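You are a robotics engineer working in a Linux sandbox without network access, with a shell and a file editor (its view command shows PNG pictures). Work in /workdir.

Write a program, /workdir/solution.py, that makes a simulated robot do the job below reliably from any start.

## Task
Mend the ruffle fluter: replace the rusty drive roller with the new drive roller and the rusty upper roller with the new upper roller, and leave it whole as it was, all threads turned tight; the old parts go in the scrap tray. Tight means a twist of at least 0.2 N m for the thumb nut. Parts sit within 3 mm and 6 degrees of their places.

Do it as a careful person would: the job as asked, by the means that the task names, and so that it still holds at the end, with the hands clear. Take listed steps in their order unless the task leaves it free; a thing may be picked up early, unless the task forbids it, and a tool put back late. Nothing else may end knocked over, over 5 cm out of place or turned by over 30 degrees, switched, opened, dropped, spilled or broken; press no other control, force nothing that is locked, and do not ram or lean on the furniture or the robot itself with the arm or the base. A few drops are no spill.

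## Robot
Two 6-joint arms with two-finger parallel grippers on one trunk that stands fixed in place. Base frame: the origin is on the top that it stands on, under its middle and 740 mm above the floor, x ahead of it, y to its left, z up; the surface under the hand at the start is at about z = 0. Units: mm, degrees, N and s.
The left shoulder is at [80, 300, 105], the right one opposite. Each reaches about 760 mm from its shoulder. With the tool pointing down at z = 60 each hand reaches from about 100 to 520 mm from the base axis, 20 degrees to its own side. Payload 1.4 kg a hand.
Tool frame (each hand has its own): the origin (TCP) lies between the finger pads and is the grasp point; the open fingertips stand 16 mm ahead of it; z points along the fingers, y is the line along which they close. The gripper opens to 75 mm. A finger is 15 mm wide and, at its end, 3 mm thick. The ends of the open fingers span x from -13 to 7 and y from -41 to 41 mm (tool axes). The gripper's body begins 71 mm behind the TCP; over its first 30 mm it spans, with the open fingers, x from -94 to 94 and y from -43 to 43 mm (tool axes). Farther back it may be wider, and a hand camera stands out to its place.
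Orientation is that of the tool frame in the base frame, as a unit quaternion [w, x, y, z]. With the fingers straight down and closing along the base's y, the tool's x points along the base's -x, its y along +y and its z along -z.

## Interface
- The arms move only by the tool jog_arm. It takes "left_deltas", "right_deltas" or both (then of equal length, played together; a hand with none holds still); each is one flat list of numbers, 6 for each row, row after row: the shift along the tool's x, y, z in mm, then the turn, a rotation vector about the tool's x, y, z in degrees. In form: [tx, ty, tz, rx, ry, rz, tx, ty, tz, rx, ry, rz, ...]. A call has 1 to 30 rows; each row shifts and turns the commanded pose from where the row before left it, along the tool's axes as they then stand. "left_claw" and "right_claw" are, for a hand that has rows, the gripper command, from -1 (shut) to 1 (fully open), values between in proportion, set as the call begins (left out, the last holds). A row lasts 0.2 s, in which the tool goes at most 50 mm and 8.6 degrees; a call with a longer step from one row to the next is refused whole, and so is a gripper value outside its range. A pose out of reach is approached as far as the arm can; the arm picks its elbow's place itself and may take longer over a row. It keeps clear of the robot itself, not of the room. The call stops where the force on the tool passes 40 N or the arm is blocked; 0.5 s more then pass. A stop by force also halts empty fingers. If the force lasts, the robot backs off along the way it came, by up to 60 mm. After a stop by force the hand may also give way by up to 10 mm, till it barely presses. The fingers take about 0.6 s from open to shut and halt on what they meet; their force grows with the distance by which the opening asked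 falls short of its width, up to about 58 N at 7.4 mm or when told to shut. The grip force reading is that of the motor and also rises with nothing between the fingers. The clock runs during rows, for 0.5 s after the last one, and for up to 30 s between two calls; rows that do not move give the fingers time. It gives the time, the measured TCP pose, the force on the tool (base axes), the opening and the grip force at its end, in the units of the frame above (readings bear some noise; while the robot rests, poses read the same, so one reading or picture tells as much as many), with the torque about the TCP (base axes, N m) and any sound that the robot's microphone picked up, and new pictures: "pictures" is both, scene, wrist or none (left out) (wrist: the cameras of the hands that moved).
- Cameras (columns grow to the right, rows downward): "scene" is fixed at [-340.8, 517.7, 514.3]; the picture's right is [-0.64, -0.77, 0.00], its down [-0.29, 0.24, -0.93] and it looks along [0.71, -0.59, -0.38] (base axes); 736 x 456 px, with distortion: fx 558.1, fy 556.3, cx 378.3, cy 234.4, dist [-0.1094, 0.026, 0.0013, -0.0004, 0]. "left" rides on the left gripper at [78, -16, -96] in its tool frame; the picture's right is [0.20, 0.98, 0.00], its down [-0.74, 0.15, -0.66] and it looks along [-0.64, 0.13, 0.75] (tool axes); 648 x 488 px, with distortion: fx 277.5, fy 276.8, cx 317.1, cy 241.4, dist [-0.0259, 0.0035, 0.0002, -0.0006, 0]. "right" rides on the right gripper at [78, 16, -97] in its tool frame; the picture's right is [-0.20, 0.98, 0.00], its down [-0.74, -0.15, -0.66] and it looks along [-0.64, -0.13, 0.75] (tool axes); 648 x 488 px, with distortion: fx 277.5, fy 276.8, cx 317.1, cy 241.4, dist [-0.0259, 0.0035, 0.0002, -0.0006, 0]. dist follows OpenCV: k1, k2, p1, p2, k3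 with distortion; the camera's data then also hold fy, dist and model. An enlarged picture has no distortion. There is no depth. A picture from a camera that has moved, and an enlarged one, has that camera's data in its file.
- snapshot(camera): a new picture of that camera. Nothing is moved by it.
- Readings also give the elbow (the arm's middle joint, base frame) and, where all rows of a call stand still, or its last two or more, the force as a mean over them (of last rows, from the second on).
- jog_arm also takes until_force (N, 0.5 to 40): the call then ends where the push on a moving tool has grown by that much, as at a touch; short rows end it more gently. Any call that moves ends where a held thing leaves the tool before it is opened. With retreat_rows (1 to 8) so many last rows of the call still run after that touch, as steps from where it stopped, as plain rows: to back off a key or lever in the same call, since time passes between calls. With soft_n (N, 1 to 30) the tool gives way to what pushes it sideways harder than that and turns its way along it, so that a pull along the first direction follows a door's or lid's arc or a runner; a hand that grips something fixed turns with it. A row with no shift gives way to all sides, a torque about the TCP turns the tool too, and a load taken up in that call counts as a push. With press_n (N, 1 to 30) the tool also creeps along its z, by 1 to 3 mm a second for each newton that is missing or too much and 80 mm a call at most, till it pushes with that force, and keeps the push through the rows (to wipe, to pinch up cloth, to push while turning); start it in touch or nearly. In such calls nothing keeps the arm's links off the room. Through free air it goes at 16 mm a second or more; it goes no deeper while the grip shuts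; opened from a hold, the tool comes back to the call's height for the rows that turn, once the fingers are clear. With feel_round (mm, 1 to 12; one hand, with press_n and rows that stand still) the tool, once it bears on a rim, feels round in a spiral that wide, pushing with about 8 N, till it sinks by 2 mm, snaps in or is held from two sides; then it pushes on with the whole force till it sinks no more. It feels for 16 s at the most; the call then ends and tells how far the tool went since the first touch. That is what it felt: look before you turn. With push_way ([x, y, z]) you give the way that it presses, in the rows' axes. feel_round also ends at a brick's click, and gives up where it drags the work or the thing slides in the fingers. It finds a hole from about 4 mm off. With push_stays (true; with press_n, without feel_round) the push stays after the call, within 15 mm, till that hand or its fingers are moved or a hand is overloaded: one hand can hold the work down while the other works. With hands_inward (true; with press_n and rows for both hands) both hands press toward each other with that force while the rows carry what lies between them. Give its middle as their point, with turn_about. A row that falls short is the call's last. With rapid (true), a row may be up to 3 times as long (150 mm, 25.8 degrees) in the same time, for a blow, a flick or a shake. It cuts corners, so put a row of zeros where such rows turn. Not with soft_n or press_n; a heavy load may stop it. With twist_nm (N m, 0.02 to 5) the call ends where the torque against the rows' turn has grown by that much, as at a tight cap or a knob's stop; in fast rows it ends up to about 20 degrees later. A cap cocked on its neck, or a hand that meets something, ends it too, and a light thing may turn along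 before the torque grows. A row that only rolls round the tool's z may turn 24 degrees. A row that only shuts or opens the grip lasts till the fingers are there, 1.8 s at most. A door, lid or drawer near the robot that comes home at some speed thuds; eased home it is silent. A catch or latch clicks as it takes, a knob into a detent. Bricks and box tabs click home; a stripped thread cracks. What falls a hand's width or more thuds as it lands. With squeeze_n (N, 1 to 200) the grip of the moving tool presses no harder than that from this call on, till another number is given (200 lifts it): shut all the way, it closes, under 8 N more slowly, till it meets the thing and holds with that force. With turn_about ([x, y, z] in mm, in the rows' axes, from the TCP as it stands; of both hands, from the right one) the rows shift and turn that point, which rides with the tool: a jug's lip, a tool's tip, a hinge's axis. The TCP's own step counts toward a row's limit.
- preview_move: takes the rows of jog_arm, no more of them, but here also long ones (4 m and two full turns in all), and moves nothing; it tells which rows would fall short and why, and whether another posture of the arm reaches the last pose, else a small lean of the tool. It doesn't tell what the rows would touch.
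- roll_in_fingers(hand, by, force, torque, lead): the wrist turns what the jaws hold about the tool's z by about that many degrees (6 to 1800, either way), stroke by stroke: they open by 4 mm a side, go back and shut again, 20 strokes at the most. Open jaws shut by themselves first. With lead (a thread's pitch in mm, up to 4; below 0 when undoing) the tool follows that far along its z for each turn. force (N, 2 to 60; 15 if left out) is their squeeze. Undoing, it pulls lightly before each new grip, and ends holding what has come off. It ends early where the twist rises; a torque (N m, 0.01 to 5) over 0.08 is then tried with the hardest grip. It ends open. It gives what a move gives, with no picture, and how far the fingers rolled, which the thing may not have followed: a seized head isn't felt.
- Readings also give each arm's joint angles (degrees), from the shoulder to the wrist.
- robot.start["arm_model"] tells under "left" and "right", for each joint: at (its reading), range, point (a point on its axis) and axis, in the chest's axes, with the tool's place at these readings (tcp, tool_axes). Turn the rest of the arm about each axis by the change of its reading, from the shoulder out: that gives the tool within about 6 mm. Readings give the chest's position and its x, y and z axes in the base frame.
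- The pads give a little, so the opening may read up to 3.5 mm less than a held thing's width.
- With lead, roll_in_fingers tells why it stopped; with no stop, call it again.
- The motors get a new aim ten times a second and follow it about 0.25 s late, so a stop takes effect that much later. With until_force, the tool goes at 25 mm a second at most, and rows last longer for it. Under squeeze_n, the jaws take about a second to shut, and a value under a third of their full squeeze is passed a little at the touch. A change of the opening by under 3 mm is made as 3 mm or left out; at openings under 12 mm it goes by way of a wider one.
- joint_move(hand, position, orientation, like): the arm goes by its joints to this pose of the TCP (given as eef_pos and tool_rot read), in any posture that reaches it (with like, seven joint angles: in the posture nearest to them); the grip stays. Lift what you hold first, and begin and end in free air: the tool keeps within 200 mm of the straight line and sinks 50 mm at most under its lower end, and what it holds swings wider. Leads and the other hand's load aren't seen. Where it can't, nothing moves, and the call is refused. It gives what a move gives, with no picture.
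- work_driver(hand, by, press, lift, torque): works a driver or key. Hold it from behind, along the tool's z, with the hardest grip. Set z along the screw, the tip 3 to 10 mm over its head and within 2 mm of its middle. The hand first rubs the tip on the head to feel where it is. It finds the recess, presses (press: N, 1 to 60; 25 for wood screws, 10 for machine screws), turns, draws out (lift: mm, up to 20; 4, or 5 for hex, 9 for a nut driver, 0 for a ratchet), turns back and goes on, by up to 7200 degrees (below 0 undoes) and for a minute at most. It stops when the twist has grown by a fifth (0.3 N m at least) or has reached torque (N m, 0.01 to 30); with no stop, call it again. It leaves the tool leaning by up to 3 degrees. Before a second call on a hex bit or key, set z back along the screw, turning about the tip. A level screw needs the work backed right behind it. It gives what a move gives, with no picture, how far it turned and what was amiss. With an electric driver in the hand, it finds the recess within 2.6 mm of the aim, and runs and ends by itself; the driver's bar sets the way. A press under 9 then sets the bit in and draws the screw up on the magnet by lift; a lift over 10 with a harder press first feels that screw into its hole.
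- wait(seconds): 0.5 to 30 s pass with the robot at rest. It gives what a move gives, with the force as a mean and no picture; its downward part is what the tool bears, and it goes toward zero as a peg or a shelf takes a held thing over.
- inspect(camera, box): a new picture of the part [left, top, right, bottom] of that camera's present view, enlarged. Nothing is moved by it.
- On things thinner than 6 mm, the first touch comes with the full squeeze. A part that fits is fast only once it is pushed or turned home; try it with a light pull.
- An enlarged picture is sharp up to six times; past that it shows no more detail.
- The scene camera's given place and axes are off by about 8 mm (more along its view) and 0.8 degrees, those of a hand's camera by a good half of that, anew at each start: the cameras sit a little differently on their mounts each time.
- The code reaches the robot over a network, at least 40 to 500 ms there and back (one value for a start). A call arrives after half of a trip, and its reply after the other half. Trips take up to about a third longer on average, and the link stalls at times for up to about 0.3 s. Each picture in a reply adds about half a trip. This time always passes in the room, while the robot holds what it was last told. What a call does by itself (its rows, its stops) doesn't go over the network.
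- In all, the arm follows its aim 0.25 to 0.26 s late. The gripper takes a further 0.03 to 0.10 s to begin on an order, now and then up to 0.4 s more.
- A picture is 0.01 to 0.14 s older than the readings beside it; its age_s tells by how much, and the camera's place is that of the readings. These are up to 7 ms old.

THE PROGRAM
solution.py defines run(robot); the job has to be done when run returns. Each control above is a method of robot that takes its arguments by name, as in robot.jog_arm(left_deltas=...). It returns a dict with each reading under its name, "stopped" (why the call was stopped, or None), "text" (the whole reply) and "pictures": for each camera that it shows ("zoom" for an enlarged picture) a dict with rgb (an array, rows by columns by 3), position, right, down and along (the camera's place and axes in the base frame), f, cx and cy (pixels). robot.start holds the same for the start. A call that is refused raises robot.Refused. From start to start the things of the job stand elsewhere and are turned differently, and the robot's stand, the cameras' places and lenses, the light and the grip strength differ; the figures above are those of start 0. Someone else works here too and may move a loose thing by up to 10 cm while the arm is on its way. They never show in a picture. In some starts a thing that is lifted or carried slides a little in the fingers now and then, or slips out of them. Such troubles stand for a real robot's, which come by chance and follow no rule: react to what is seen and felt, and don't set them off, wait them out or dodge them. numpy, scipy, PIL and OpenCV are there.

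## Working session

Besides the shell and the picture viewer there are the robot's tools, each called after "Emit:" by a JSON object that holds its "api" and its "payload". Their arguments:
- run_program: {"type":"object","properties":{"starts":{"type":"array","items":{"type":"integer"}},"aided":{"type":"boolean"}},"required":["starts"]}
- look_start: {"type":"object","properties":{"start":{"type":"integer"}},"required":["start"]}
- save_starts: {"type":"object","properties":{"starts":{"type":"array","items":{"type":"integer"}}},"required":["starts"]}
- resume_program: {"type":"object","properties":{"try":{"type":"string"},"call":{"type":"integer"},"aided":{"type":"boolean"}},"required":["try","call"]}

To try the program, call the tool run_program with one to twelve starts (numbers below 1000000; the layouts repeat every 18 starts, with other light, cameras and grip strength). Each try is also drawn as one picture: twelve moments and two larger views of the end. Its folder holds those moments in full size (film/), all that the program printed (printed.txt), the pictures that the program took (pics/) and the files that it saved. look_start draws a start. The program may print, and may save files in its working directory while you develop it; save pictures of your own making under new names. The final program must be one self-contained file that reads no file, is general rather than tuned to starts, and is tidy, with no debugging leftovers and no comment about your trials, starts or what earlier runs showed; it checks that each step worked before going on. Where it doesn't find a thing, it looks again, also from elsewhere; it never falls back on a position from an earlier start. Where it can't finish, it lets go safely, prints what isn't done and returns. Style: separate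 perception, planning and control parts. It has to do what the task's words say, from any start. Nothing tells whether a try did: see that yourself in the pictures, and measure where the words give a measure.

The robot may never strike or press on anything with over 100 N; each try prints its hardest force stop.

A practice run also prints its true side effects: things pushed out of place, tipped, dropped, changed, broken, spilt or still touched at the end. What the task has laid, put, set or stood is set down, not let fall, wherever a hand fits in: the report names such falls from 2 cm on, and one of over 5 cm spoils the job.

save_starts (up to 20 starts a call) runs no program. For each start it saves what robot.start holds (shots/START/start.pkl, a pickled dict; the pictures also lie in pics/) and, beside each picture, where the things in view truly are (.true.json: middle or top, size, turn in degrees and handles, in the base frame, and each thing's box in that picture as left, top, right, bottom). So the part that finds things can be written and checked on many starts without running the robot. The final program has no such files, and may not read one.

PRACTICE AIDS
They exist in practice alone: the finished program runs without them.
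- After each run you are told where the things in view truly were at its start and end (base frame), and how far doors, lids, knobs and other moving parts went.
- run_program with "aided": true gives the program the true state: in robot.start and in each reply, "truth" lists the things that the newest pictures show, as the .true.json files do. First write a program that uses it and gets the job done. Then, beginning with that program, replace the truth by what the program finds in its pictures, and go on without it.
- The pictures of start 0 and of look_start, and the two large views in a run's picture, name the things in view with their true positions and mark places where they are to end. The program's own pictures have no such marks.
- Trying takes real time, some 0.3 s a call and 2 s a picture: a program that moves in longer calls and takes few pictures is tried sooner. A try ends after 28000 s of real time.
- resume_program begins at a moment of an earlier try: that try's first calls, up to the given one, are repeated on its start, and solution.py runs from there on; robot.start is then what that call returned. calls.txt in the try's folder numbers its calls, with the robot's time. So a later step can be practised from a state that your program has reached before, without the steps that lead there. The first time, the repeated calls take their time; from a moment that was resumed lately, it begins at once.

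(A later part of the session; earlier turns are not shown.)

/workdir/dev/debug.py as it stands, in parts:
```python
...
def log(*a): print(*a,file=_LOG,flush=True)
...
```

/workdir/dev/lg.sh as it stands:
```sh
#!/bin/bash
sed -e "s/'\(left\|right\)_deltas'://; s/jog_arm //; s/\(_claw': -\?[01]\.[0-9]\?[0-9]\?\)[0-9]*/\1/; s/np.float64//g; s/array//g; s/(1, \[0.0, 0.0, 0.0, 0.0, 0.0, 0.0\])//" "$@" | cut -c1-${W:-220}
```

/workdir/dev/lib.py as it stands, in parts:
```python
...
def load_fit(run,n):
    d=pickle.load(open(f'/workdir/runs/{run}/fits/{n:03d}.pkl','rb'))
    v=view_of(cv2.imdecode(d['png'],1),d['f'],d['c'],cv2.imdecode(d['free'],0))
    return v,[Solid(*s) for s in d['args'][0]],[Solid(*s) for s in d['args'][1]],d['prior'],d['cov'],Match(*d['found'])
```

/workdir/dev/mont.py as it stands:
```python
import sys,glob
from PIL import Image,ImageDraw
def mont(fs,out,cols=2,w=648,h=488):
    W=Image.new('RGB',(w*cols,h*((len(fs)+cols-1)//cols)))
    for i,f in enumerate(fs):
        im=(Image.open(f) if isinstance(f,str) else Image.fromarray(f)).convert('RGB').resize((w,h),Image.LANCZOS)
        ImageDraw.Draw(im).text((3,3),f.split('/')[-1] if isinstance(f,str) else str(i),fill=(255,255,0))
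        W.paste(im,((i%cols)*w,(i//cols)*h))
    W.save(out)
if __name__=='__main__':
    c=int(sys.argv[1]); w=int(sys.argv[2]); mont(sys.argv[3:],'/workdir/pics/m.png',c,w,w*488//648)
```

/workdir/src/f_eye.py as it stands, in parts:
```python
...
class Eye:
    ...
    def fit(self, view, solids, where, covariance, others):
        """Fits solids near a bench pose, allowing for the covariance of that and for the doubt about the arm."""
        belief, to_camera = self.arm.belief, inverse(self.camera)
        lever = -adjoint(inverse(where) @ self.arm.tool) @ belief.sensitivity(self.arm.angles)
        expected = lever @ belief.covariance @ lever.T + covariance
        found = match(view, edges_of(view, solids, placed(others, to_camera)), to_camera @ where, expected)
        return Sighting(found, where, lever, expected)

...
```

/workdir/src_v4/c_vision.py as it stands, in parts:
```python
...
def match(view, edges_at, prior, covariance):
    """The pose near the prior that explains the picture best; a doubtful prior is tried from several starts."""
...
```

Emit:
{"api": "run_program", "payload": {"starts": [45,47,49,50,51,53,54,55,58,59,61,64], "aided": true}}

```text
start 45: the program ran to its end; ended at 754 s after 372 calls; force stops 0; side effects: fluter drive is still touched; picture: runs/028_start45/film.png
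truly, at the start (base frame, mm): new drive roller middle [205.0, 201.0, 35.0], turned -156.0 degrees; new upper roller middle [274.0, 242.0, 35.0], turned -156.0 degrees; fluter yoke middle [310.0, 0.0, 101.0], turned -90.0 degrees; thumb nut middle [289.0, 74.0, 112.0], turned -90.0 degrees; thumb nut middle [331.0, -74.0, 112.0], turned -90.0 degrees; rusty drive roller middle [310.0, -10.0, 52.0], turned 179.0 degrees; rusty upper roller middle [310.0, 0.0, 80.0], turned -177.0 degrees; scrap tray top [310.0, -290.0, 4.0], turned -90.0 degrees; scrap tray middle [310.0, -290.0, 15.0], turned -90.0 degrees; roller cradle middle [237.0, 226.0, 19.0], turned -66.0 degrees; leaflet middle [567.0, 99.0, 133.0], turned -79.0 degrees; fabric remnant middle [345.0, 610.0, 15.0], turned -88.0 degrees; fabric remnant middle [345.0, -610.0, 15.0], turned -93.0 degrees; fabric remnant middle [625.0, 610.0, 15.0], turned -91.0 degrees; fabric remnant middle [625.0, -610.0, 15.0], turned -87.0 degrees
truly, at the end (base frame, mm): new drive roller middle [356.0, 33.0, 342.0], turned 81.0 degrees; new upper roller middle [275.0, 242.0, 35.0], turned -156.0 degrees; fluter yoke middle [200.0, -9.0, 12.0], turned -90.0 degrees; thumb nut middle [139.0, 121.0, 17.0], turned -122.0 degrees; thumb nut middle [163.0, -145.0, 17.0], turned -76.0 degrees; rusty drive roller middle [281.0, -287.0, 22.0], turned -35.0 degrees; rusty upper roller middle [343.0, -304.0, 18.0], turned 165.0 degrees; scrap tray top [310.0, -290.0, 4.0], turned -90.0 degrees; roller cradle middle [238.0, 226.0, 19.0], turned -66.0 degrees; fabric remnant middle [345.0, 610.0, 15.0], turned -88.0 degrees; leaflet middle [567.0, 99.0, 133.0], turned -79.0 degrees; notions box middle [80.0, 672.0, 60.0], turned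 0.0 degrees; fabric remnant middle [625.0, 610.0, 15.0], turned -91.0 degrees
Stopped: there is no place to set the new drive roller down. Not done: fit the new drive roller; fit the new upper roller; fit the yoke; screw on the left thumb nut; screw on the right thumb nut; check the work.

start 47: the program ran to its end; ended at 2437 s after 1270 calls; force stops 0; side effects: fluter old drive was dropped, not set down; picture: runs/028_start47/film.png
truly, at the start (base frame, mm): new drive roller middle [268.0, 269.0, 35.0], turned 173.0 degrees; new upper roller middle [349.0, 269.0, 35.0], turned 173.0 degrees; fluter yoke middle [310.0, 0.0, 101.0], turned -90.0 degrees; thumb nut middle [289.0, 74.0, 112.0], turned -90.0 degrees; thumb nut middle [331.0, -74.0, 112.0], turned -90.0 degrees; rusty drive roller middle [310.0, -10.0, 52.0], turned 179.0 degrees; rusty upper roller middle [310.0, 0.0, 80.0], turned -177.0 degrees; scrap tray top [310.0, -290.0, 4.0], turned -90.0 degrees; roller cradle middle [308.0, 274.0, 19.0], turned -97.0 degrees; scrap tray middle [310.0, -290.0, 15.0], turned -90.0 degrees; leaflet middle [623.0, -44.0, 133.0], turned -103.0 degrees; fabric remnant middle [345.0, 610.0, 15.0], turned -88.0 degrees; fabric remnant middle [345.0, -610.0, 15.0], turned -93.0 degrees; fabric remnant middle [625.0, -610.0, 15.0], turned -87.0 degrees; fabric remnant middle [625.0, 610.0, 15.0], turned -91.0 degrees
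truly, at the end (base frame, mm): new drive roller middle [268.0, 269.0, 35.0], turned 173.0 degrees; new upper roller middle [349.0, 269.0, 35.0], turned 173.0 degrees; fluter yoke middle [193.0, -1.0, 12.0], turned -90.0 degrees; thumb nut middle [153.0, -145.0, 17.0], turned -28.0 degrees; rusty drive roller middle [201.0, 119.0, 22.0], turned 172.0 degrees; rusty upper roller middle [342.0, -299.0, 18.0], turned 165.0 degrees; scrap tray top [310.0, -290.0, 4.0], turned -90.0 degrees; scrap tray middle [310.0, -290.0, 15.0], turned -90.0 degrees; roller cradle middle [308.0, 274.0, 19.0], turned -97.0 degrees; fabric remnant middle [345.0, -610.0, 15.0], turned -93.0 degrees; fabric remnant middle [345.0, 610.0, 15.0], turned -88.0 degrees; notions box middle [80.0, 672.0, 60.0], turned 0.0 degrees; notions box middle [80.0, -672.0, 60.0], turned -180.0 degrees; fabric remnant middle [625.0, -610.0, 15.0], turned -87.0 degrees
Stopped: the rusty drive roller is not to be seen. Not done: scrap the rusty drive roller; fit the new drive roller; fit the new upper roller; fit the yoke; screw on the left thumb nut; screw on the right thumb nut; check the work.

start 49: the program ran to its end; ended at 1575 s after 682 calls; force stops 7, the hardest at 45 N; side effects: none; picture: runs/028_start49/film.png
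truly, at the start (base frame, mm): new drive roller middle [256.0, 240.0, 35.0], turned -159.0 degrees; new upper roller middle [327.0, 277.0, 35.0], turned -159.0 degrees; fluter yoke middle [310.0, 0.0, 101.0], turned -90.0 degrees; thumb nut middle [289.0, 74.0, 112.0], turned -90.0 degrees; thumb nut middle [331.0, -74.0, 112.0], turned -90.0 degrees; rusty drive roller middle [310.0, -10.0, 52.0], turned 179.0 degrees; rusty upper roller middle [310.0, 0.0, 80.0], turned -177.0 degrees; scrap tray top [310.0, -290.0, 4.0], turned -90.0 degrees; scrap tray middle [310.0, -290.0, 15.0], turned -90.0 degrees; roller cradle middle [289.0, 263.0, 19.0], turned -69.0 degrees; leaflet middle [605.0, 92.0, 133.0], turned -84.0 degrees; fabric remnant middle [345.0, 610.0, 15.0], turned -88.0 degrees; fabric remnant middle [345.0, -610.0, 15.0], turned -93.0 degrees; fabric remnant middle [625.0, 610.0, 15.0], turned -91.0 degrees; fabric remnant middle [625.0, -610.0, 15.0], turned -87.0 degrees
truly, at the end (base frame, mm): new drive roller middle [310.0, -11.0, 52.0], turned 180.0 degrees; new upper roller middle [310.0, 1.0, 80.0], turned 180.0 degrees; fluter yoke middle [310.0, 0.0, 101.0], turned -90.0 degrees; thumb nut middle [289.0, 74.0, 112.0], turned -124.0 degrees; thumb nut middle [185.0, 101.0, 11.0], turned -142.0 degrees; rusty drive roller middle [285.0, -287.0, 22.0], turned 175.0 degrees; rusty upper roller middle [341.0, -300.0, 18.0], turned 165.0 degrees; scrap tray top [310.0, -290.0, 4.0], turned -90.0 degrees; scrap tray middle [310.0, -290.0, 15.0], turned -90.0 degrees; roller cradle middle [289.0, 263.0, 19.0], turned -69.0 degrees; fabric remnant middle [345.0, 610.0, 15.0], turned -88.0 degrees; fabric remnant middle [345.0, -610.0, 15.0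], turned -93.0 degrees; notions box middle [80.0, -672.0, 60.0], turned -180.0 degrees; fabric remnant middle [625.0, 610.0, 15.0], turned -91.0 degrees; fabric remnant middle [625.0, -610.0, 15.0], turned -87.0 degrees
Stopped: the right arm was held up. Not done: screw on the right thumb nut; check the work.

start 50: the program ran to its end; ended at 2055 s after 911 calls; force stops 0; side effects: none; picture: runs/028_start50/film.png
truly, at the start (base frame, mm): new drive roller middle [253.0, 248.0, 35.0], turned 163.0 degrees; new upper roller middle [333.0, 234.0, 35.0], turned 163.0 degrees; fluter yoke middle [310.0, 0.0, 101.0], turned -90.0 degrees; thumb nut middle [289.0, 74.0, 112.0], turned -90.0 degrees; thumb nut middle [331.0, -74.0, 112.0], turned -90.0 degrees; rusty drive roller middle [310.0, -10.0, 52.0], turned 179.0 degrees; rusty upper roller middle [310.0, 0.0, 80.0], turned -177.0 degrees; scrap tray top [310.0, -290.0, 4.0], turned -90.0 degrees; scrap tray middle [310.0, -290.0, 15.0], turned -90.0 degrees; roller cradle middle [294.0, 246.0, 19.0], turned -107.0 degrees; fabric remnant middle [345.0, 610.0, 15.0], turned -88.0 degrees; fabric remnant middle [345.0, -610.0, 15.0], turned -93.0 degrees; leaflet middle [601.0, 17.0, 133.0], turned -100.0 degrees; fabric remnant middle [625.0, 610.0, 15.0], turned -91.0 degrees; fabric remnant middle [625.0, -610.0, 15.0], turned -87.0 degrees
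truly, at the end (base frame, mm): new drive roller middle [310.0, -10.0, 52.0], turned 180.0 degrees; new upper roller middle [310.0, 1.0, 80.0], turned 0.0 degrees; fluter yoke middle [309.0, 0.0, 101.0], turned -90.0 degrees; thumb nut middle [289.0, 74.0, 112.0], turned 34.0 degrees; thumb nut middle [331.0, -74.0, 112.0], turned -124.0 degrees; rusty drive roller middle [273.0, -281.0, 22.0], turned -24.0 degrees; rusty upper roller middle [341.0, -297.0, 18.0], turned -15.0 degrees; scrap tray top [310.0, -290.0, 4.0], turned -90.0 degrees; scrap tray middle [310.0, -290.0, 15.0], turned -90.0 degrees; roller cradle middle [294.0, 246.0, 19.0], turned -107.0 degrees; fabric remnant middle [345.0, -610.0, 15.0], turned -93.0 degrees; fabric remnant middle [345.0, 610.0, 15.0], turned -88.0 degrees; notions box middle [80.0, 672.0, 60.0], turned 0.0 degrees; notions box middle [80.0, -672.0, 60.0], turned -180.0 degrees; fabric remnant middle [625.0, -610.0, 15.0], turned -87.0 degrees
The fluter is mended and the rusty rollers are in the scrap tray.

start 51: the program ran to its end; ended at 1308 s after 769 calls; force stops 0; side effects: none; picture: runs/028_start51/film.png
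truly, at the start (base frame, mm): new drive roller middle [269.0, 290.0, 35.0], turned -175.0 degrees; new upper roller middle [348.0, 307.0, 35.0], turned -175.0 degrees; fluter yoke middle [310.0, 50.0, 101.0], turned -90.0 degrees; thumb nut middle [289.0, 124.0, 112.0], turned -90.0 degrees; thumb nut middle [331.0, -24.0, 112.0], turned -90.0 degrees; rusty drive roller middle [310.0, 40.0, 52.0], turned 179.0 degrees; rusty upper roller middle [310.0, 50.0, 80.0], turned -177.0 degrees; scrap tray top [310.0, -240.0, 4.0], turned -90.0 degrees; roller cradle middle [308.0, 304.0, 19.0], turned -85.0 degrees; scrap tray middle [310.0, -240.0, 15.0], turned -90.0 degrees; leaflet middle [584.0, -74.0, 133.0], turned -75.0 degrees; fabric remnant middle [345.0, -560.0, 15.0], turned -93.0 degrees; fabric remnant middle [625.0, -560.0, 15.0], turned -87.0 degrees; fabric remnant middle [345.0, 660.0, 15.0], turned -88.0 degrees; fabric remnant middle [625.0, 660.0, 15.0], turned -91.0 degrees
truly, at the end (base frame, mm): new drive roller middle [310.0, 41.0, 52.0], turned -180.0 degrees; new upper roller middle [310.0, 51.0, 80.0], turned 180.0 degrees; fluter yoke middle [310.0, 51.0, 101.0], turned -90.0 degrees; thumb nut middle [289.0, 124.0, 112.0], turned -121.0 degrees; thumb nut middle [331.0, -24.0, 112.0], turned 160.0 degrees; rusty drive roller middle [280.0, -234.0, 22.0], turned -175.0 degrees; rusty upper roller middle [344.0, -250.0, 18.0], turned 165.0 degrees; scrap tray top [310.0, -240.0, 4.0], turned -90.0 degrees; roller cradle middle [306.0, 303.0, 19.0], turned -85.0 degrees; scrap tray middle [310.0, -240.0, 15.0], turned -90.0 degrees; fabric remnant middle [345.0, -560.0, 15.0], turned -93.0 degrees; fabric remnant middle [345.0, 660.0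, 15.0], turned -88.0 degrees; notions box middle [80.0, -622.0, 60.0], turned -180.0 degrees; fabric remnant middle [625.0, -560.0, 15.0], turned -87.0 degrees; leaflet middle [584.0, -74.0, 133.0], turned -75.0 degrees
The fluter is mended and the rusty rollers are in the scrap tray.

start 53: the program ran to its end; ended at 2969 s after 1455 calls; force stops 0; side effects: none; picture: runs/028_start53/film.png
truly, at the start (base frame, mm): new drive roller middle [310.0, 225.0, 35.0], turned -169.0 degrees; new upper roller middle [386.0, 250.0, 35.0], turned -169.0 degrees; fluter yoke middle [310.0, 0.0, 101.0], turned -90.0 degrees; thumb nut middle [289.0, 74.0, 112.0], turned -90.0 degrees; thumb nut middle [331.0, -74.0, 112.0], turned -90.0 degrees; rusty drive roller middle [310.0, -10.0, 52.0], turned 179.0 degrees; rusty upper roller middle [310.0, 0.0, 80.0], turned -177.0 degrees; scrap tray top [310.0, -290.0, 4.0], turned -90.0 degrees; roller cradle middle [346.0, 242.0, 19.0], turned -79.0 degrees; scrap tray middle [310.0, -290.0, 15.0], turned -90.0 degrees; leaflet middle [586.0, 23.0, 133.0], turned -85.0 degrees; fabric remnant middle [345.0, 610.0, 15.0], turned -88.0 degrees; fabric remnant middle [345.0, -610.0, 15.0], turned -93.0 degrees; fabric remnant middle [625.0, 610.0, 15.0], turned -91.0 degrees; fabric remnant middle [625.0, -610.0, 15.0], turned -87.0 degrees
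truly, at the end (base frame, mm): new drive roller middle [310.0, -10.0, 52.0], turned 180.0 degrees; new upper roller middle [310.0, 1.0, 80.0], turned 180.0 degrees; fluter yoke middle [310.0, 1.0, 101.0], turned -90.0 degrees; thumb nut middle [289.0, 74.0, 112.0], turned -122.0 degrees; thumb nut middle [447.0, 58.0, 11.0], turned 167.0 degrees; rusty drive roller middle [275.0, -281.0, 22.0], turned -24.0 degrees; rusty upper roller middle [341.0, -300.0, 18.0], turned -15.0 degrees; scrap tray top [310.0, -290.0, 4.0], turned -90.0 degrees; scrap tray middle [310.0, -290.0, 15.0], turned -90.0 degrees; roller cradle middle [346.0, 243.0, 19.0], turned -79.0 degrees; fabric remnant middle [345.0, 610.0, 15.0], turned -88.0 degrees; fabric remnant middle [345.0, -610.0, 15.0], turned -93.0 degrees; notions box middle [80.0, 672.0, 60.0], turned 0.0 degrees; notions box middle [80.0, -672.0, 60.0], turned -180.0 degrees; fabric remnant middle [625.0, 610.0, 15.0], turned -91.0 degrees; fabric remnant middle [625.0, -610.0, 15.0], turned -87.0 degrees
Stopped: the right thumb nut is not to be seen. Not done: screw on the right thumb nut; check the work.

start 54: the program ran to its end; ended at 482 s after 243 calls; force stops 0; side effects: none; picture: runs/028_start54/film.png
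truly, at the start (base frame, mm): new drive roller middle [200.0, 175.0, 35.0], turned 168.0 degrees; new upper roller middle [280.0, 168.0, 35.0], turned 168.0 degrees; fluter yoke middle [310.0, -100.0, 101.0], turned -90.0 degrees; thumb nut middle [289.0, -26.0, 112.0], turned -90.0 degrees; thumb nut middle [331.0, -174.0, 112.0], turned -90.0 degrees; rusty drive roller middle [310.0, -110.0, 52.0], turned 179.0 degrees; rusty upper roller middle [310.0, -100.0, 80.0], turned -177.0 degrees; scrap tray top [310.0, -390.0, 4.0], turned -90.0 degrees; scrap tray middle [310.0, -390.0, 15.0], turned -90.0 degrees; roller cradle middle [240.0, 177.0, 19.0], turned -102.0 degrees; fabric remnant middle [345.0, 510.0, 15.0], turned -88.0 degrees; leaflet middle [579.0, -70.0, 133.0], turned -83.0 degrees; fabric remnant middle [625.0, 510.0, 15.0], turned -91.0 degrees; notions box middle [80.0, 572.0, 60.0], turned 0.0 degrees; fabric remnant middle [345.0, -710.0, 15.0], turned -93.0 degrees
truly, at the end (base frame, mm): new drive roller middle [200.0, 175.0, 35.0], turned 168.0 degrees; new upper roller middle [280.0, 168.0, 35.0], turned 168.0 degrees; fluter yoke middle [310.0, -100.0, 101.0], turned -90.0 degrees; thumb nut middle [289.0, -26.0, 114.0], turned -90.0 degrees; thumb nut middle [331.0, -174.0, 112.0], turned -90.0 degrees; rusty drive roller middle [310.0, -110.0, 52.0], turned 179.0 degrees; rusty upper roller middle [310.0, -100.0, 80.0], turned -177.0 degrees; scrap tray top [310.0, -390.0, 4.0], turned -90.0 degrees; scrap tray middle [310.0, -390.0, 15.0], turned -90.0 degrees; fabric remnant middle [345.0, 510.0, 15.0], turned -88.0 degrees; notions box middle [80.0, 572.0, 60.0], turned 0.0 degrees; roller cradle middle [240.0, 177.0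, 19.0], turned -102.0 degrees; fabric remnant middle [345.0, -710.0, 15.0], turned -93.0 degrees; fabric remnant middle [625.0, 510.0, 15.0], turned -91.0 degrees; notions box middle [80.0, -772.0, 60.0], turned -180.0 degrees
Stopped: the left thumb nut is not where it was. Not done: take off the left thumb nut; take off the right thumb nut; take off the yoke; scrap the rusty upper roller; scrap the rusty drive roller; fit the new drive roller; fit the new upper roller; fit the yoke; screw on the left thumb nut; screw on the right thumb nut; check the work.

start 55: the program ran to its end; ended at 1109 s after 722 calls; force stops 0; side effects: none; picture: runs/028_start55/film.png
truly, at the start (base frame, mm): new drive roller middle [252.0, 243.0, 35.0], turned 174.0 degrees; new upper roller middle [332.0, 245.0, 35.0], turned 174.0 degrees; fluter yoke middle [310.0, -50.0, 101.0], turned -90.0 degrees; thumb nut middle [289.0, 24.0, 112.0], turned -90.0 degrees; thumb nut middle [331.0, -124.0, 112.0], turned -90.0 degrees; rusty drive roller middle [310.0, -60.0, 52.0], turned 179.0 degrees; rusty upper roller middle [310.0, -50.0, 80.0], turned -177.0 degrees; scrap tray top [310.0, -340.0, 4.0], turned -90.0 degrees; scrap tray middle [310.0, -340.0, 15.0], turned -90.0 degrees; roller cradle middle [292.0, 249.0, 19.0], turned -96.0 degrees; fabric remnant middle [345.0, 560.0, 15.0], turned -88.0 degrees; leaflet middle [611.0, -85.0, 133.0], turned -101.0 degrees; fabric remnant middle [625.0, 560.0, 15.0], turned -91.0 degrees; fabric remnant middle [345.0, -660.0, 15.0], turned -93.0 degrees; fabric remnant middle [625.0, -660.0, 15.0], turned -87.0 degrees
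truly, at the end (base frame, mm): new drive roller middle [310.0, -59.0, 52.0], turned -180.0 degrees; new upper roller middle [310.0, -51.0, 80.0], turned 0.0 degrees; fluter yoke middle [309.0, -51.0, 101.0], turned -90.0 degrees; thumb nut middle [289.0, 24.0, 112.0], turned -175.0 degrees; thumb nut middle [331.0, -124.0, 112.0], turned -118.0 degrees; rusty drive roller middle [285.0, -338.0, 22.0], turned 172.0 degrees; rusty upper roller middle [339.0, -350.0, 18.0], turned -16.0 degrees; scrap tray top [310.0, -340.0, 4.0], turned -90.0 degrees; scrap tray middle [310.0, -340.0, 15.0], turned -90.0 degrees; roller cradle middle [290.0, 249.0, 19.0], turned -96.0 degrees; fabric remnant middle [345.0, 560.0, 15.0], turned -88.0 degrees; notions box middle [80.0, 622.0, 60.0], turned 0.0 degrees; fabric remnant middle [345.0, -660.0, 15.0], turned -93.0 degrees; notions box middle [80.0, -722.0, 60.0], turned -180.0 degrees; fabric remnant middle [625.0, 560.0, 15.0], turned -91.0 degrees
The fluter is mended and the rusty rollers are in the scrap tray.

start 58: the program ran to its end; ended at 783 s after 391 calls; force stops 14, the hardest at 47 N; side effects: fluter table supply1 was pushed out of place; fluter table supply3 was pushed out of place; fluter old drive is still touched; picture: runs/028_start58/film.png
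truly, at the start (base frame, mm): new drive roller middle [353.0, 344.0, 35.0], turned 171.0 degrees; new upper roller middle [434.0, 341.0, 35.0], turned 171.0 degrees; fluter yoke middle [310.0, 50.0, 101.0], turned -90.0 degrees; thumb nut middle [289.0, 124.0, 112.0], turned -90.0 degrees; thumb nut middle [331.0, -24.0, 112.0], turned -90.0 degrees; rusty drive roller middle [310.0, 40.0, 52.0], turned 179.0 degrees; rusty upper roller middle [310.0, 50.0, 80.0], turned -177.0 degrees; scrap tray top [310.0, -240.0, 4.0], turned -90.0 degrees; roller cradle middle [393.0, 348.0, 19.0], turned -99.0 degrees; scrap tray middle [310.0, -240.0, 15.0], turned -90.0 degrees; fabric remnant middle [345.0, -560.0, 15.0], turned -93.0 degrees; leaflet middle [616.0, -63.0, 133.0], turned -83.0 degrees; fabric remnant middle [625.0, -560.0, 15.0], turned -87.0 degrees; fabric remnant middle [345.0, 660.0, 15.0], turned -88.0 degrees; fabric remnant middle [625.0, 660.0, 15.0], turned -91.0 degrees
truly, at the end (base frame, mm): fluter yoke middle [189.0, 22.0, 12.0], turned -90.0 degrees; thumb nut middle [188.0, 161.0, 17.0], turned -139.0 degrees; thumb nut middle [153.0, -128.0, 17.0], turned -152.0 degrees; rusty drive roller middle [477.0, 403.0, 187.0], turned 10.0 degrees; rusty upper roller middle [344.0, -248.0, 18.0], turned 165.0 degrees; scrap tray top [310.0, -240.0, 4.0], turned -90.0 degrees; fabric remnant middle [345.0, -560.0, 15.0], turned -93.0 degrees; scrap tray middle [310.0, -240.0, 15.0], turned -90.0 degrees; notions box middle [80.0, -622.0, 60.0], turned -180.0 degrees; fabric remnant middle [393.0, 707.0, 15.0], turned -77.0 degrees; fabric remnant middle [679.0, 710.0, 15.0], turned -90.0 degrees; fabric remnant middle [625.0, -560.0, 15.0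], turned -87.0 degrees
Stopped: the left arm was held up. Not done: scrap the rusty drive roller; fit the new drive roller; fit the new upper roller; fit the yoke; screw on the left thumb nut; screw on the right thumb nut; check the work.

start 59: the program ran to its end; ended at 1356 s after 760 calls; force stops 0; side effects: none; picture: runs/028_start59/film.png
truly, at the start (base frame, mm): new drive roller middle [223.0, 221.0, 35.0], turned -145.0 degrees; new upper roller middle [284.0, 274.0, 35.0], turned -145.0 degrees; fluter yoke middle [260.0, -50.0, 101.0], turned -90.0 degrees; thumb nut middle [239.0, 24.0, 112.0], turned -90.0 degrees; thumb nut middle [281.0, -124.0, 112.0], turned -90.0 degrees; rusty drive roller middle [260.0, -60.0, 52.0], turned 179.0 degrees; rusty upper roller middle [260.0, -50.0, 80.0], turned -177.0 degrees; scrap tray top [260.0, -340.0, 4.0], turned -90.0 degrees; roller cradle middle [250.0, 251.0, 19.0], turned -55.0 degrees; scrap tray middle [260.0, -340.0, 15.0], turned -90.0 degrees; fabric remnant middle [295.0, 560.0, 15.0], turned -88.0 degrees; leaflet middle [573.0, -31.0, 133.0], turned -104.0 degrees; fabric remnant middle [575.0, 560.0, 15.0], turned -91.0 degrees; fabric remnant middle [295.0, -660.0, 15.0], turned -93.0 degrees; fabric remnant middle [575.0, -660.0, 15.0], turned -87.0 degrees
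truly, at the end (base frame, mm): new drive roller middle [260.0, -61.0, 52.0], turned 180.0 degrees; new upper roller middle [260.0, -49.0, 80.0], turned 180.0 degrees; fluter yoke middle [260.0, -51.0, 101.0], turned -90.0 degrees; thumb nut middle [239.0, 24.0, 112.0], turned 54.0 degrees; thumb nut middle [281.0, -124.0, 112.0], turned -126.0 degrees; rusty drive roller middle [226.0, -334.0, 22.0], turned -26.0 degrees; rusty upper roller middle [290.0, -349.0, 18.0], turned 165.0 degrees; scrap tray top [260.0, -340.0, 4.0], turned -90.0 degrees; scrap tray middle [260.0, -340.0, 15.0], turned -90.0 degrees; roller cradle middle [250.0, 251.0, 19.0], turned -55.0 degrees; fabric remnant middle [295.0, 560.0, 15.0], turned -88.0 degrees; fabric remnant middle [295.0, -660.0, 15.0], turned -93.0 degrees; notions box middle [30.0, 622.0, 60.0], turned 0.0 degrees; fabric remnant middle [575.0, 560.0, 15.0], turned -91.0 degrees; notions box middle [30.0, -722.0, 60.0], turned -180.0 degrees; fabric remnant middle [575.0, -660.0, 15.0], turned -87.0 degrees
The fluter is mended and the rusty rollers are in the scrap tray.

start 61: the program ran to its end; ended at 1514 s after 822 calls; force stops 0; side effects: none; picture: runs/028_start61/film.png
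truly, at the start (base frame, mm): new drive roller middle [225.0, 270.0, 35.0], turned -145.0 degrees; new upper roller middle [285.0, 324.0, 35.0], turned -145.0 degrees; fluter yoke middle [260.0, 0.0, 101.0], turned -90.0 degrees; thumb nut middle [239.0, 74.0, 112.0], turned -90.0 degrees; thumb nut middle [281.0, -74.0, 112.0], turned -90.0 degrees; rusty drive roller middle [260.0, -10.0, 52.0], turned 179.0 degrees; rusty upper roller middle [260.0, 0.0, 80.0], turned -177.0 degrees; scrap tray top [260.0, -290.0, 4.0], turned -90.0 degrees; roller cradle middle [252.0, 300.0, 19.0], turned -55.0 degrees; scrap tray middle [260.0, -290.0, 15.0], turned -90.0 degrees; leaflet middle [539.0, 108.0, 133.0], turned -91.0 degrees; fabric remnant middle [295.0, 610.0, 15.0], turned -88.0 degrees; fabric remnant middle [295.0, -610.0, 15.0], turned -93.0 degrees; fabric remnant middle [575.0, -610.0, 15.0], turned -87.0 degrees; fabric remnant middle [575.0, 610.0, 15.0], turned -91.0 degrees
truly, at the end (base frame, mm): new drive roller middle [260.0, -9.0, 52.0], turned 180.0 degrees; new upper roller middle [260.0, -1.0, 80.0], turned 180.0 degrees; fluter yoke middle [260.0, 0.0, 101.0], turned -90.0 degrees; thumb nut middle [239.0, 74.0, 112.0], turned -107.0 degrees; thumb nut middle [281.0, -74.0, 112.0], turned 168.0 degrees; rusty drive roller middle [224.0, -283.0, 22.0], turned -26.0 degrees; rusty upper roller middle [288.0, -302.0, 18.0], turned -15.0 degrees; scrap tray top [260.0, -290.0, 4.0], turned -90.0 degrees; roller cradle middle [250.0, 300.0, 19.0], turned -55.0 degrees; scrap tray middle [260.0, -290.0, 15.0], turned -90.0 degrees; fabric remnant middle [295.0, 610.0, 15.0], turned -88.0 degrees; fabric remnant middle [295.0, -610.0,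 15.0], turned -93.0 degrees; notions box middle [30.0, 672.0, 60.0], turned 0.0 degrees; notions box middle [30.0, -672.0, 60.0], turned -180.0 degrees; fabric remnant middle [575.0, -610.0, 15.0], turned -87.0 degrees; fabric remnant middle [575.0, 610.0, 15.0], turned -91.0 degrees
The fluter is mended and the rusty rollers are in the scrap tray.

start 64: the program ran to its end; ended at 1316 s after 650 calls; force stops 0; side effects: none; picture: runs/028_start64/film.png
truly, at the start (base frame, mm): new drive roller middle [274.0, 308.0, 35.0], turned 180.0 degrees; new upper roller middle [354.0, 317.0, 35.0], turned 180.0 degrees; fluter yoke middle [260.0, 50.0, 101.0], turned -90.0 degrees; thumb nut middle [239.0, 124.0, 112.0], turned -90.0 degrees; thumb nut middle [281.0, -24.0, 112.0], turned -90.0 degrees; rusty drive roller middle [260.0, 40.0, 52.0], turned 179.0 degrees; rusty upper roller middle [260.0, 50.0, 80.0], turned -177.0 degrees; scrap tray top [260.0, -240.0, 4.0], turned -90.0 degrees; roller cradle middle [313.0, 317.0, 19.0], turned -90.0 degrees; scrap tray middle [260.0, -240.0, 15.0], turned -90.0 degrees; leaflet middle [551.0, 125.0, 133.0], turned -95.0 degrees; fabric remnant middle [295.0, -560.0, 15.0], turned -93.0 degrees; fabric remnant middle [575.0, -560.0, 15.0], turned -87.0 degrees; fabric remnant middle [295.0, 660.0, 15.0], turned -88.0 degrees; fabric remnant middle [575.0, 660.0, 15.0], turned -91.0 degrees
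truly, at the end (base frame, mm): new drive roller middle [260.0, 40.0, 52.0], turned 180.0 degrees; new upper roller middle [260.0, 51.0, 80.0], turned 0.0 degrees; fluter yoke middle [261.0, 50.0, 101.0], turned -90.0 degrees; thumb nut middle [239.0, 124.0, 112.0], turned 135.0 degrees; thumb nut middle [45.0, -115.0, 11.0], turned 40.0 degrees; rusty drive roller middle [227.0, -236.0, 22.0], turned -25.0 degrees; rusty upper roller middle [292.0, -250.0, 18.0], turned -15.0 degrees; scrap tray top [260.0, -241.0, 4.0], turned -89.0 degrees; roller cradle middle [313.0, 317.0, 19.0], turned -90.0 degrees; scrap tray middle [260.0, -241.0, 15.0], turned -89.0 degrees; fabric remnant middle [295.0, -560.0, 15.0], turned -93.0 degrees; fabric remnant middle [295.0, 660.0, 15.0], turned -88.0 degrees; notions box middle [30.0, -622.0, 60.0], turned -180.0 degrees; fabric remnant middle [575.0, -560.0, 15.0], turned -87.0 degrees; leaflet middle [551.0, 125.0, 133.0], turned -95.0 degrees; notions box middle [30.0, 722.0, 60.0], turned 0.0 degrees
Stopped: the left arm was held up. Not done: screw on the right thumb nut; check the work.
```

```bash
cd /workdir; for s in 45 47 49 53 54 58 64; do echo "== $s $(head -1 runs/028_start$s/log.txt)"; grep -n '!!' runs/028_start$s/log.txt | cut -c1-110 | head -9; done
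```

```text
== 45 FAULTS [(7, 'move', 'new_drive', (-80, -40, 20)), (8, 'drop', 0.8), (6, 'move', 'tray', (-60, 50, -10))]
448:!! INJECT (6, 'move', 'tray', (-60, 50, -10))
502:!! INJECT (7, 'move', 'new_drive', (-80, -40, 20))
511:!! expect the new drive roller is not where it was call 318
566:!! seat the new drive roller lies badly in the hand call 344
572:!! refuge there is no place to set the new drive roller down call 346
578:!! refuge there is no place to set the new drive roller down call 348
584:!! refuge there is no place to set the new drive roller down call 350
590:!! refuge there is no place to set the new drive roller down call 352
596:!! refuge there is no place to set the new drive roller down call 354
== 47 FAULTS [(6, 'drop', 0.25), (11, 'drop', 1)]
461:!! INJECT drop 0.25 4 15
466:!! hover a part slipped from the right hand call 301
718:!! search the rusty drive roller is not to be seen call 443
965:!! search the rusty drive roller is not to be seen call 583
1187:!! search the rusty drive roller is not to be seen call 713
1418:!! search the rusty drive roller is not to be seen call 845
1666:!! search the rusty drive roller is not to be seen call 985
1928:!! search the rusty drive roller is not to be seen call 1135
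2165:!! search the rusty drive roller is not to be seen call 1266
== 49 FAULTS [(5, 'drop', 0), (9, 'drop', 0.6)]
326:!! hover a part slipped from the right hand call 213
417:!! INJECT drop 0 0 17
421:!! hover a part slipped from the right hand call 259
706:!! INJECT drop 0.6 7 12
711:!! hover a part slipped from the left hand call 419
1019:!! reach_for the right arm was held up call 615
1036:!! reach_for the right arm was held up call 624
1053:!! reach_for the right arm was held up call 633
1070:!! reach_for the right arm was held up call 642
== 53 FAULTS [(4, 'drop', 0), (7, 'drop', 0)]
353:!! INJECT drop 0 0 13
357:!! hover a part slipped from the left hand call 235
504:!! INJECT drop 0 0 18
517:!! seat the new drive roller lies badly in the hand call 326
526:!! hover a part slipped from the left hand call 329
966:!! check_held the right thumb nut is not in the hand call 609
980:!! expect the right thumb nut is not where it was call 617
1404:!! search the right thumb nut is not to be seen call 752
1871:!! search the right thumb nut is not to be seen call 895
== 54 FAULTS [(7, 'drop', 0.6), (11, 'drop', 0.7)]
195:!! expect the left thumb nut is not where it was call 110
260:!! expect the left thumb nut is not where it was call 154
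287:!! expect the left thumb nut is not where it was call 169
313:!! expect the left thumb nut is not where it was call 183
338:!! expect the left thumb nut is not where it was call 196
365:!! expect the left thumb nut is not where it was call 211
390:!! expect the left thumb nut is not where it was call 224
417:!! expect the left thumb nut is not where it was call 239
== 58 FAULTS [(6, 'drop', 0.5), (10, 'drop', 1)]
411:!! INJECT drop 0.5 7 14
416:!! hover a part slipped from the right hand call 271
458:!! hover the left arm was held up call 292
518:!! hover the left arm was held up call 324
568:!! hover the left arm was held up call 351
581:!! set_down the left arm was held up call 357
586:!! lift the left arm was held up call 359
591:!! lift the left arm was held up call 361
596:!! lift the left arm was held up call 363
== 64 FAULTS [(9, 'drop', 1), (2, 'drop', 0.1)]
216:!! INJECT drop 0.1 2 22
221:!! hover a part slipped from the left hand call 142
420:!! hover a part slipped from the right hand call 258
714:!! INJECT drop 1 12 12
719:!! hover a part slipped from the left hand call 418
993:!! reach_for the left hand does not get to the right thumb nut call 608
1007:!! reach_for the left arm was held up call 615
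1018:!! reach_for the left arm was held up call 620
1029:!! reach_for the left arm was held up call 625
```

```bash
cd /workdir && n=$(grep -n '!!' runs/028_start54/log.txt | head -1 | cut -d: -f1); W=160 dev/lg.sh runs/028_start54/log.txt | sed -n "$((n-22)),$((n+28))p"
```

```text
>>> pick left thumb nut ([-190.0, 240.0, 0.0, 0.0, 0.0, 0.0])
>>>> reach_for left thumb nut ([-190.0, 240.0, 0.0, 0.0, 0.0, 0.0])
  = transfer (left,[-1.0, 1.6, 40.4, 84.7, 146.7, -8.9],[-190.0, 240.0, 0.0, 0.0, 0.0, 30.0],True)
  #97 t197.0 {'left_claw': 0.21,  } -> p[219.1, 207.2, 185.0] F[0.3, -0.7, 1.0] M[-0.06, -0.01, -0.08] op46.1 g0.1  
  #98 t200.0 { (11, [-203.7, -130.8, 46.5, 5.8, -2.1, 29.5])} -> p[284.3, -22.4, 178.7] F[-2.5, 5.0, -3.3] M[-0.01, -0.06, 0.05] op46.1 g0.2  
  fit86 score 0.75 n688 f278 d[ 1.9 -1.1  3.7 -0.5 -0.3  0.2] sd[0.1 0.2 0.3 0.1 0.1 0.1] 1.0s
  fit87 score 0.78 n67 f1057 d[ 0.3 -0.   0.  -0.   0.  -0. ] sd[0.3 0.4 0.4 0.2 0.2 0.3] 0.4s
  = spot left thumb nut True [-20.7, 74.0, 95.0, -0.0, 0.0, -0.0]  err[0.3, -0.0, 0.0] tilt0 
  #101 t203.3 { (4, [6.9, 5.5, 37.5, -0.4, -1.5, -1.5])} -> p[286.8, -22.7, 133.1] F[4.0, -7.5, 3.6] M[0.09, 0.08, 0.0] op46.1 g0.1  
  fit88 score 0.74 n565 f278 d[ 0.7  0.6 -0.5  0.   0.   0.2] sd[0.1 0.2 0.3 0.1 0.1 0.1] 1.2s
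  fit89 score 0.80 n71 f915 d[ 0.  -0.2  0.1 -0.   0.   0. ] sd[0.3 0.4 0.3 0.2 0.2 0.3] 0.2s
  = spot left thumb nut True [-20.7, 73.7, 95.1, -0.0, 0.0, -0.0]  err[0.3, -0.3, 0.1] tilt0 
  #104 t205.9 { (1, [-1.8, 0.7, -3.5, -0.1, -0.6, -0.0])} -> p[287.0, -23.4, 135.5] F[3.1, -5.4, 1.7] M[0.03, 0.1, -0.03] op46.1 g0.2  
>>>> unscrew left left thumb nut [-1.0, 1.6, 40.4, 84.7, 146.7, -8.9]
  #105 t207.5 {'left_claw': -1.0,  } -> p[287.7, -23.2, 135.3] F[2.9, -4.4, 1.2] M[0.28, -0.11, 0.0] op24.6 g57.8  
  #106 t209.4 {'rapid': True,  (6, [-1.4, -0.8, 4.8, -17.9, 0.4, -78.5])} -> p[290.0, -24.5, 135.0] F[-5.9, 7.4, -0.8] M[-0.21, -0.08, -0.1] op24.6 g57.8  
>>>>> regrip left left thumb nut [-21.9, 75.7, 135.4, 84.7, 146.7, -8.9] 80 -60 True
  #107 t210.5 {'left_claw': 0.60,  } -> p[291.2, -26.5, 137.4] F[-2.9, 2.2, -2.2] M[-0.06, 0.0, -0.07] op59.5 g0.1  
  #108 t213.2 {'rapid': True,  (10, [11.7, 6.2, 0.7, 31.0, 3.4, 138.0])} -> p[290.6, -18.1, 135.8] F[-0.2, 0.4, -0.3] M[0.06, -0.07, 0.07] op59.5 g0.1  
  fit90 score 0.68 n572 f278 d[-3.9 -1.8 -0.7  0.   0.4 -0.4] sd[0.1 0.2 0.3 0.1 0.1 0.1] 0.9s
  fit91 score 0.47 n70 f1049 d[-0.1  0.   0.3 -0.  -0.   0. ] sd[0.2 0.3 0.5 0.2 0.2 0.1] 0.1s
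  = spot left thumb nut False [-21.0, 74.0, 95.3, -0.0, 0.0, -0.0]  err[0.0, 0.0, 0.3] tilt0 
!! expect the left thumb nut is not where it was call 110
>> free_hand
  #111 t215.7 { (1, [2.7, 1.3, -3.4, -0.9, -0.1, -0.4])} -> p[291.7, -17.5, 136.1] F[-2.9, 4.5, -3.1] M[-0.06, -0.06, 0.01] op59.5 g0.0  
  #112 t216.6 {'left_claw': 0.58,  } -> p[291.5, -17.7, 136.2] F[-0.8, 1.8, -0.8] M[0.01, -0.03, 0.01] op59.5 g0.1  
  #113 t218.0 { (3, [-10.7, -2.0, -48.7, -5.4, -1.8, 0.3])} -> p[291.9, -17.7, 178.5] F[3.7, -2.2, 0.5] M[-0.08, 0.02, -0.07] op59.5 g0.0  
>> take_off left thumb nut
>>>> search left thumb nut [-21.0, 74.0, 95.3, -0.0, 0.0, -0.0]
>>>>> look_for left thumb nut right [-35.0, 30.0, 190.0, -72.9, 156.5, 5.1] 0.2
>>>>>>> withdraw left
  #114 t223.2 { (22, [415.5, 173.4, -72.8, -18.6, 12.2, -120.3])} -> p[263.5, 395.8, 181.3] F[2.4, 0.4, 1.8] M[-0.07, -0.02, -0.01] op59.5 g0.1  
  #115 t224.1 {'right_claw': 1.0,  } -> p[275.9, -400.3, 180.8] F[1.7, -0.5, 1.8] M[0.0, 0.0, 0.04] op75.0 g0.0  
  #116 t228.8 { (20, [-125.5, 340.4, 9.9, -9.9, -4.1, -50.1])} -> p[270.5, -66.5, 189.4] F[-2.5, -2.3, -1.0] M[-0.05, 0.01, 0.01] op75.0 g0.1  
  fit92 score 0.73 n581 f278 d[-1.3 -3.1 -2.8 -0.4  0.6 -0.5] sd[0.1 0.1 0.2 0.1 0.1 0.1] 1.7s
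  fit93 score 0.84 n68 f744 d[-0.3 -0.3 -0.   0.  -0.   0. ] sd[0.3 0.4 0.4 0.2 0.2 8. ] 0.5s
  = sight left thumb nut [-21.3, 73.7, 112.3] [-21.3, 73.7, 95.3, -0.0, -0.0, 0.0]  err[-0.3, -0.3, 0.3] tilt0 
>>> pick left thumb nut ([-190.0, 240.0, 0.0, 0.0, 0.0, 0.0])
>>>> reach_for left thumb nut ([-190.0, 240.0, 0.0, 0.0, 0.0, 0.0])
  = transfer (left,[-1.0, 1.6, 40.4, 84.7, 146.7, -8.9],[-190.0, 240.0, 0.0, -0.0, 0.0, 30.0],True)
>>>>>> withdraw right
  #119 t236.3 { (20, [147.9, -324.6, -8.0, 8.2, 5.8, 49.6])} -> p[273.7, -399.6, 178.8] F[2.9, -0.8, 2.1] M[0.03, 0.01, -0.03] op75.0 g0.1  
  #120 t237.2 {'left_claw': 0.21,  } -> p[262.9, 395.6, 181.4] F[1.0, 0.4, -0.8] M[-0.03, -0.04, -0.02] op45.6 g0.1  
  #121 t242.4 { (22, [-224.7, -404.8, 42.7, 13.3, -5.0, 61.9])} -> p[281.5, -24.3, 183.9] F[-1.7, 2.4, -1.9] M[0.01, -0.08, -0.02] op45.6 g0.0  
  fit94 score 0.75 n692 f278 d[ 4.   0.3  1.1 -0.1 -0.3  0.4] sd[0.1 0.2 0.3 0.1 0.1 0.1] 1.3s
  fit95 score 0.72 n64 f1073 d[ 0.2 -0.1  0.   0.  -0.  -0. ] sd[0.3 0.4 0.4 0.2 0.2 0.3] 0.2s
  = spot left thumb nut True [-21.2, 73.6, 95.4, -0.0, -0.0, 0.0]  err[-0.2, -0.4, 0.4] tilt0 
  #124 t245.8 { (4, [7.1, 11.4, 40.7, -1.4, -0.9, 0.1])} -> p[286.7, -22.0, 136.0] F[2.3, -4.4, 2.9] M[0.08, 0.13, 0.01] op45.6 g0.0  
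  fit96 score 0.75 n571 f278 d[-1.2 -0.3 -0.7  0.1  0.1 -0.1] sd[0.1 0.2 0.3 0.1 0.1 0.1] 1.8s
  fit97 score 0.81 n70 f931 d[ 0.1 -0.1  0.1 -0.   0.   0. ] sd[0.3 0.4 0.3 0.2 0.2 0.3] 0.2s
  = spot left thumb nut True [-21.0, 73.5, 95.4, -0.0, -0.0, 0.0]  err[-0.0, -0.5, 0.4] tilt0 
```

```bash
cd /workdir && python3 dev/mont.py 3 500 runs/028_start54/fits/{090,091,097}.jpg; grep -B1 -h "spot left thumb nut False" runs/028_start54/log.txt | grep fit | cut -c1-100; grep -A3 -h ">>>>> regrip.*True" runs/028_start54/log.txt | grep -c . 
```

```text
  fit91 score 0.47 n70 f1049 d[-0.1  0.   0.3 -0.  -0.   0. ] sd[0.2 0.3 0.5 0.2 0.2 0.1] 0.1s
  fit101 score 0.44 n70 f1025 d[-0.1  0.   0.  -0.  -0.   0. ] sd[0.2 0.3 0.5 0.2 0.2 0.1] 0.1s
  fit107 score 0.40 n65 f1038 d[-0.3 -0.5  0.   0.  -0.   0. ] sd[0.3 0.5 0.4 0.2 0.2 0.3] 0.3s
  fit112 score 0.38 n64 f1038 d[-0.3 -0.6  0.   0.  -0.   0. ] sd[0.4 0.5 0.4 0.2 0.2 0.3] 0.1s
  fit116 score 0.36 n64 f1030 d[-0.2 -0.4  0.   0.  -0.   0. ] sd[0.4 0.5 0.4 0.2 0.2 0.3] 0.5s
  fit122 score 0.34 n64 f1030 d[-0.2 -0.4  0.   0.  -0.   0. ] sd[0.4 0.5 0.4 0.2 0.2 0.3] 0.4s
  fit126 score 0.37 n65 f1022 d[-0.1 -0.5  0.   0.  -0.   0. ] sd[0.4 0.5 0.4 0.2 0.2 0.3] 0.3s
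  fit132 score 0.36 n64 f1030 d[-0.1 -0.5  0.   0.  -0.   0. ] sd[0.4 0.5 0.4 0.2 0.2 0.3] 0.5s
14
```

View /workdir/pics/m.png

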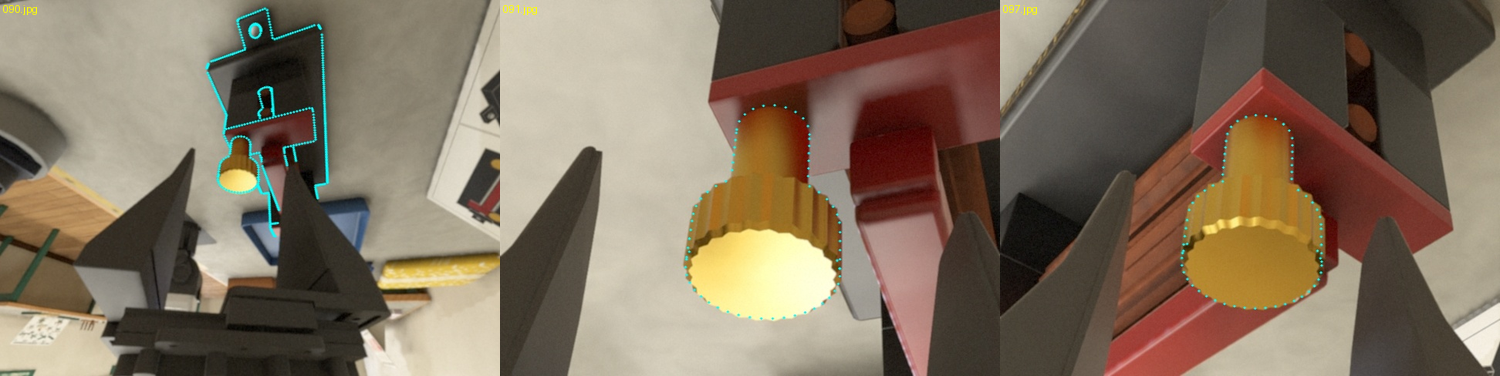

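```bash
cd /workdir/dev && cat > t33.py <<'EOF'
from lib import *
import re
for n in (91,107):
    v,*_=load_fit('028_start54',n);print([v.rgb[y,x].tolist() for x,y in((345,370),(310,330),(380,390),(100,200),(600,380),(480,130))])
# poor but true fits of nuts, and how much of each picture is saturated
out=[]
for f in sorted(glob.glob('/workdir/runs/02[5-8]_*/log.txt')):
    run=f.split('/')[3];last=None
    for l in open(f):
        m=re.match(r'  fit(\d+) score ([\d.]+)',l)
        if m: last=(int(m[1]),float(m[2]))
        m=re.match(r'  = (spot|gauge) (.*?) (True|False) .*err\[(.*?)\] tilt(\d+)',l)
        if m and 'nut' in m[2] and m[1]=='spot' and last[1]<.66 and np.linalg.norm(eval(m[4]))<3.5 and m[5]=='0' and run!='028_start54':
            v,*_=load_fit(run,last[0]);out.append((run,*last,round((v.rgb.max(2)>=245).mean(),3)))
print(len(out),*out,sep='\n')
mont([f'/workdir/runs/{r}/fits/{n:03d}.jpg' for r,n,*_ in out[:15]],5,300) if 0 else None
open('/tmp/l','w').write(' '.join(f'/workdir/runs/{r}/fits/{n:03d}.jpg' for r,n,*_ in out[:15]))
EOF
python3 t33.py | sed 's/np.float64//'; cd ..; python3 dev/mont.py 5 280 $(cat /tmp/l)
```

```text
[[255, 255, 159], [255, 219, 93], [255, 255, 187], [175, 167, 145], [35, 29, 23], [56, 18, 15]]
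[[143, 93, 19], [148, 97, 22], [122, 33, 21], [55, 53, 48], [142, 130, 105], [34, 30, 23]]
16
('025_start19', 30, 0.46, (0.0))
('025_start21', 28, 0.61, (0.0))
('025_start21', 149, 0.43, (0.002))
('025_start22', 109, 0.55, (0.001))
('025_start22', 111, 0.46, (0.001))
('025_start24', 40, 0.62, (0.0))
('025_start24', 111, 0.63, (0.0))
('025_start24', 113, 0.65, (0.001))
('025_start25', 119, 0.64, (0.002))
('025_start25', 121, 0.53, (0.002))
('025_start25', 123, 0.47, (0.002))
('025_start30', 114, 0.36, (0.002))
('025_start34', 99, 0.65, (0.022))
('027_start37', 57, 0.63, (0.03))
('027_start43', 53, 0.65, (0.0))
('028_start47', 66, 0.64, (0.023))
```

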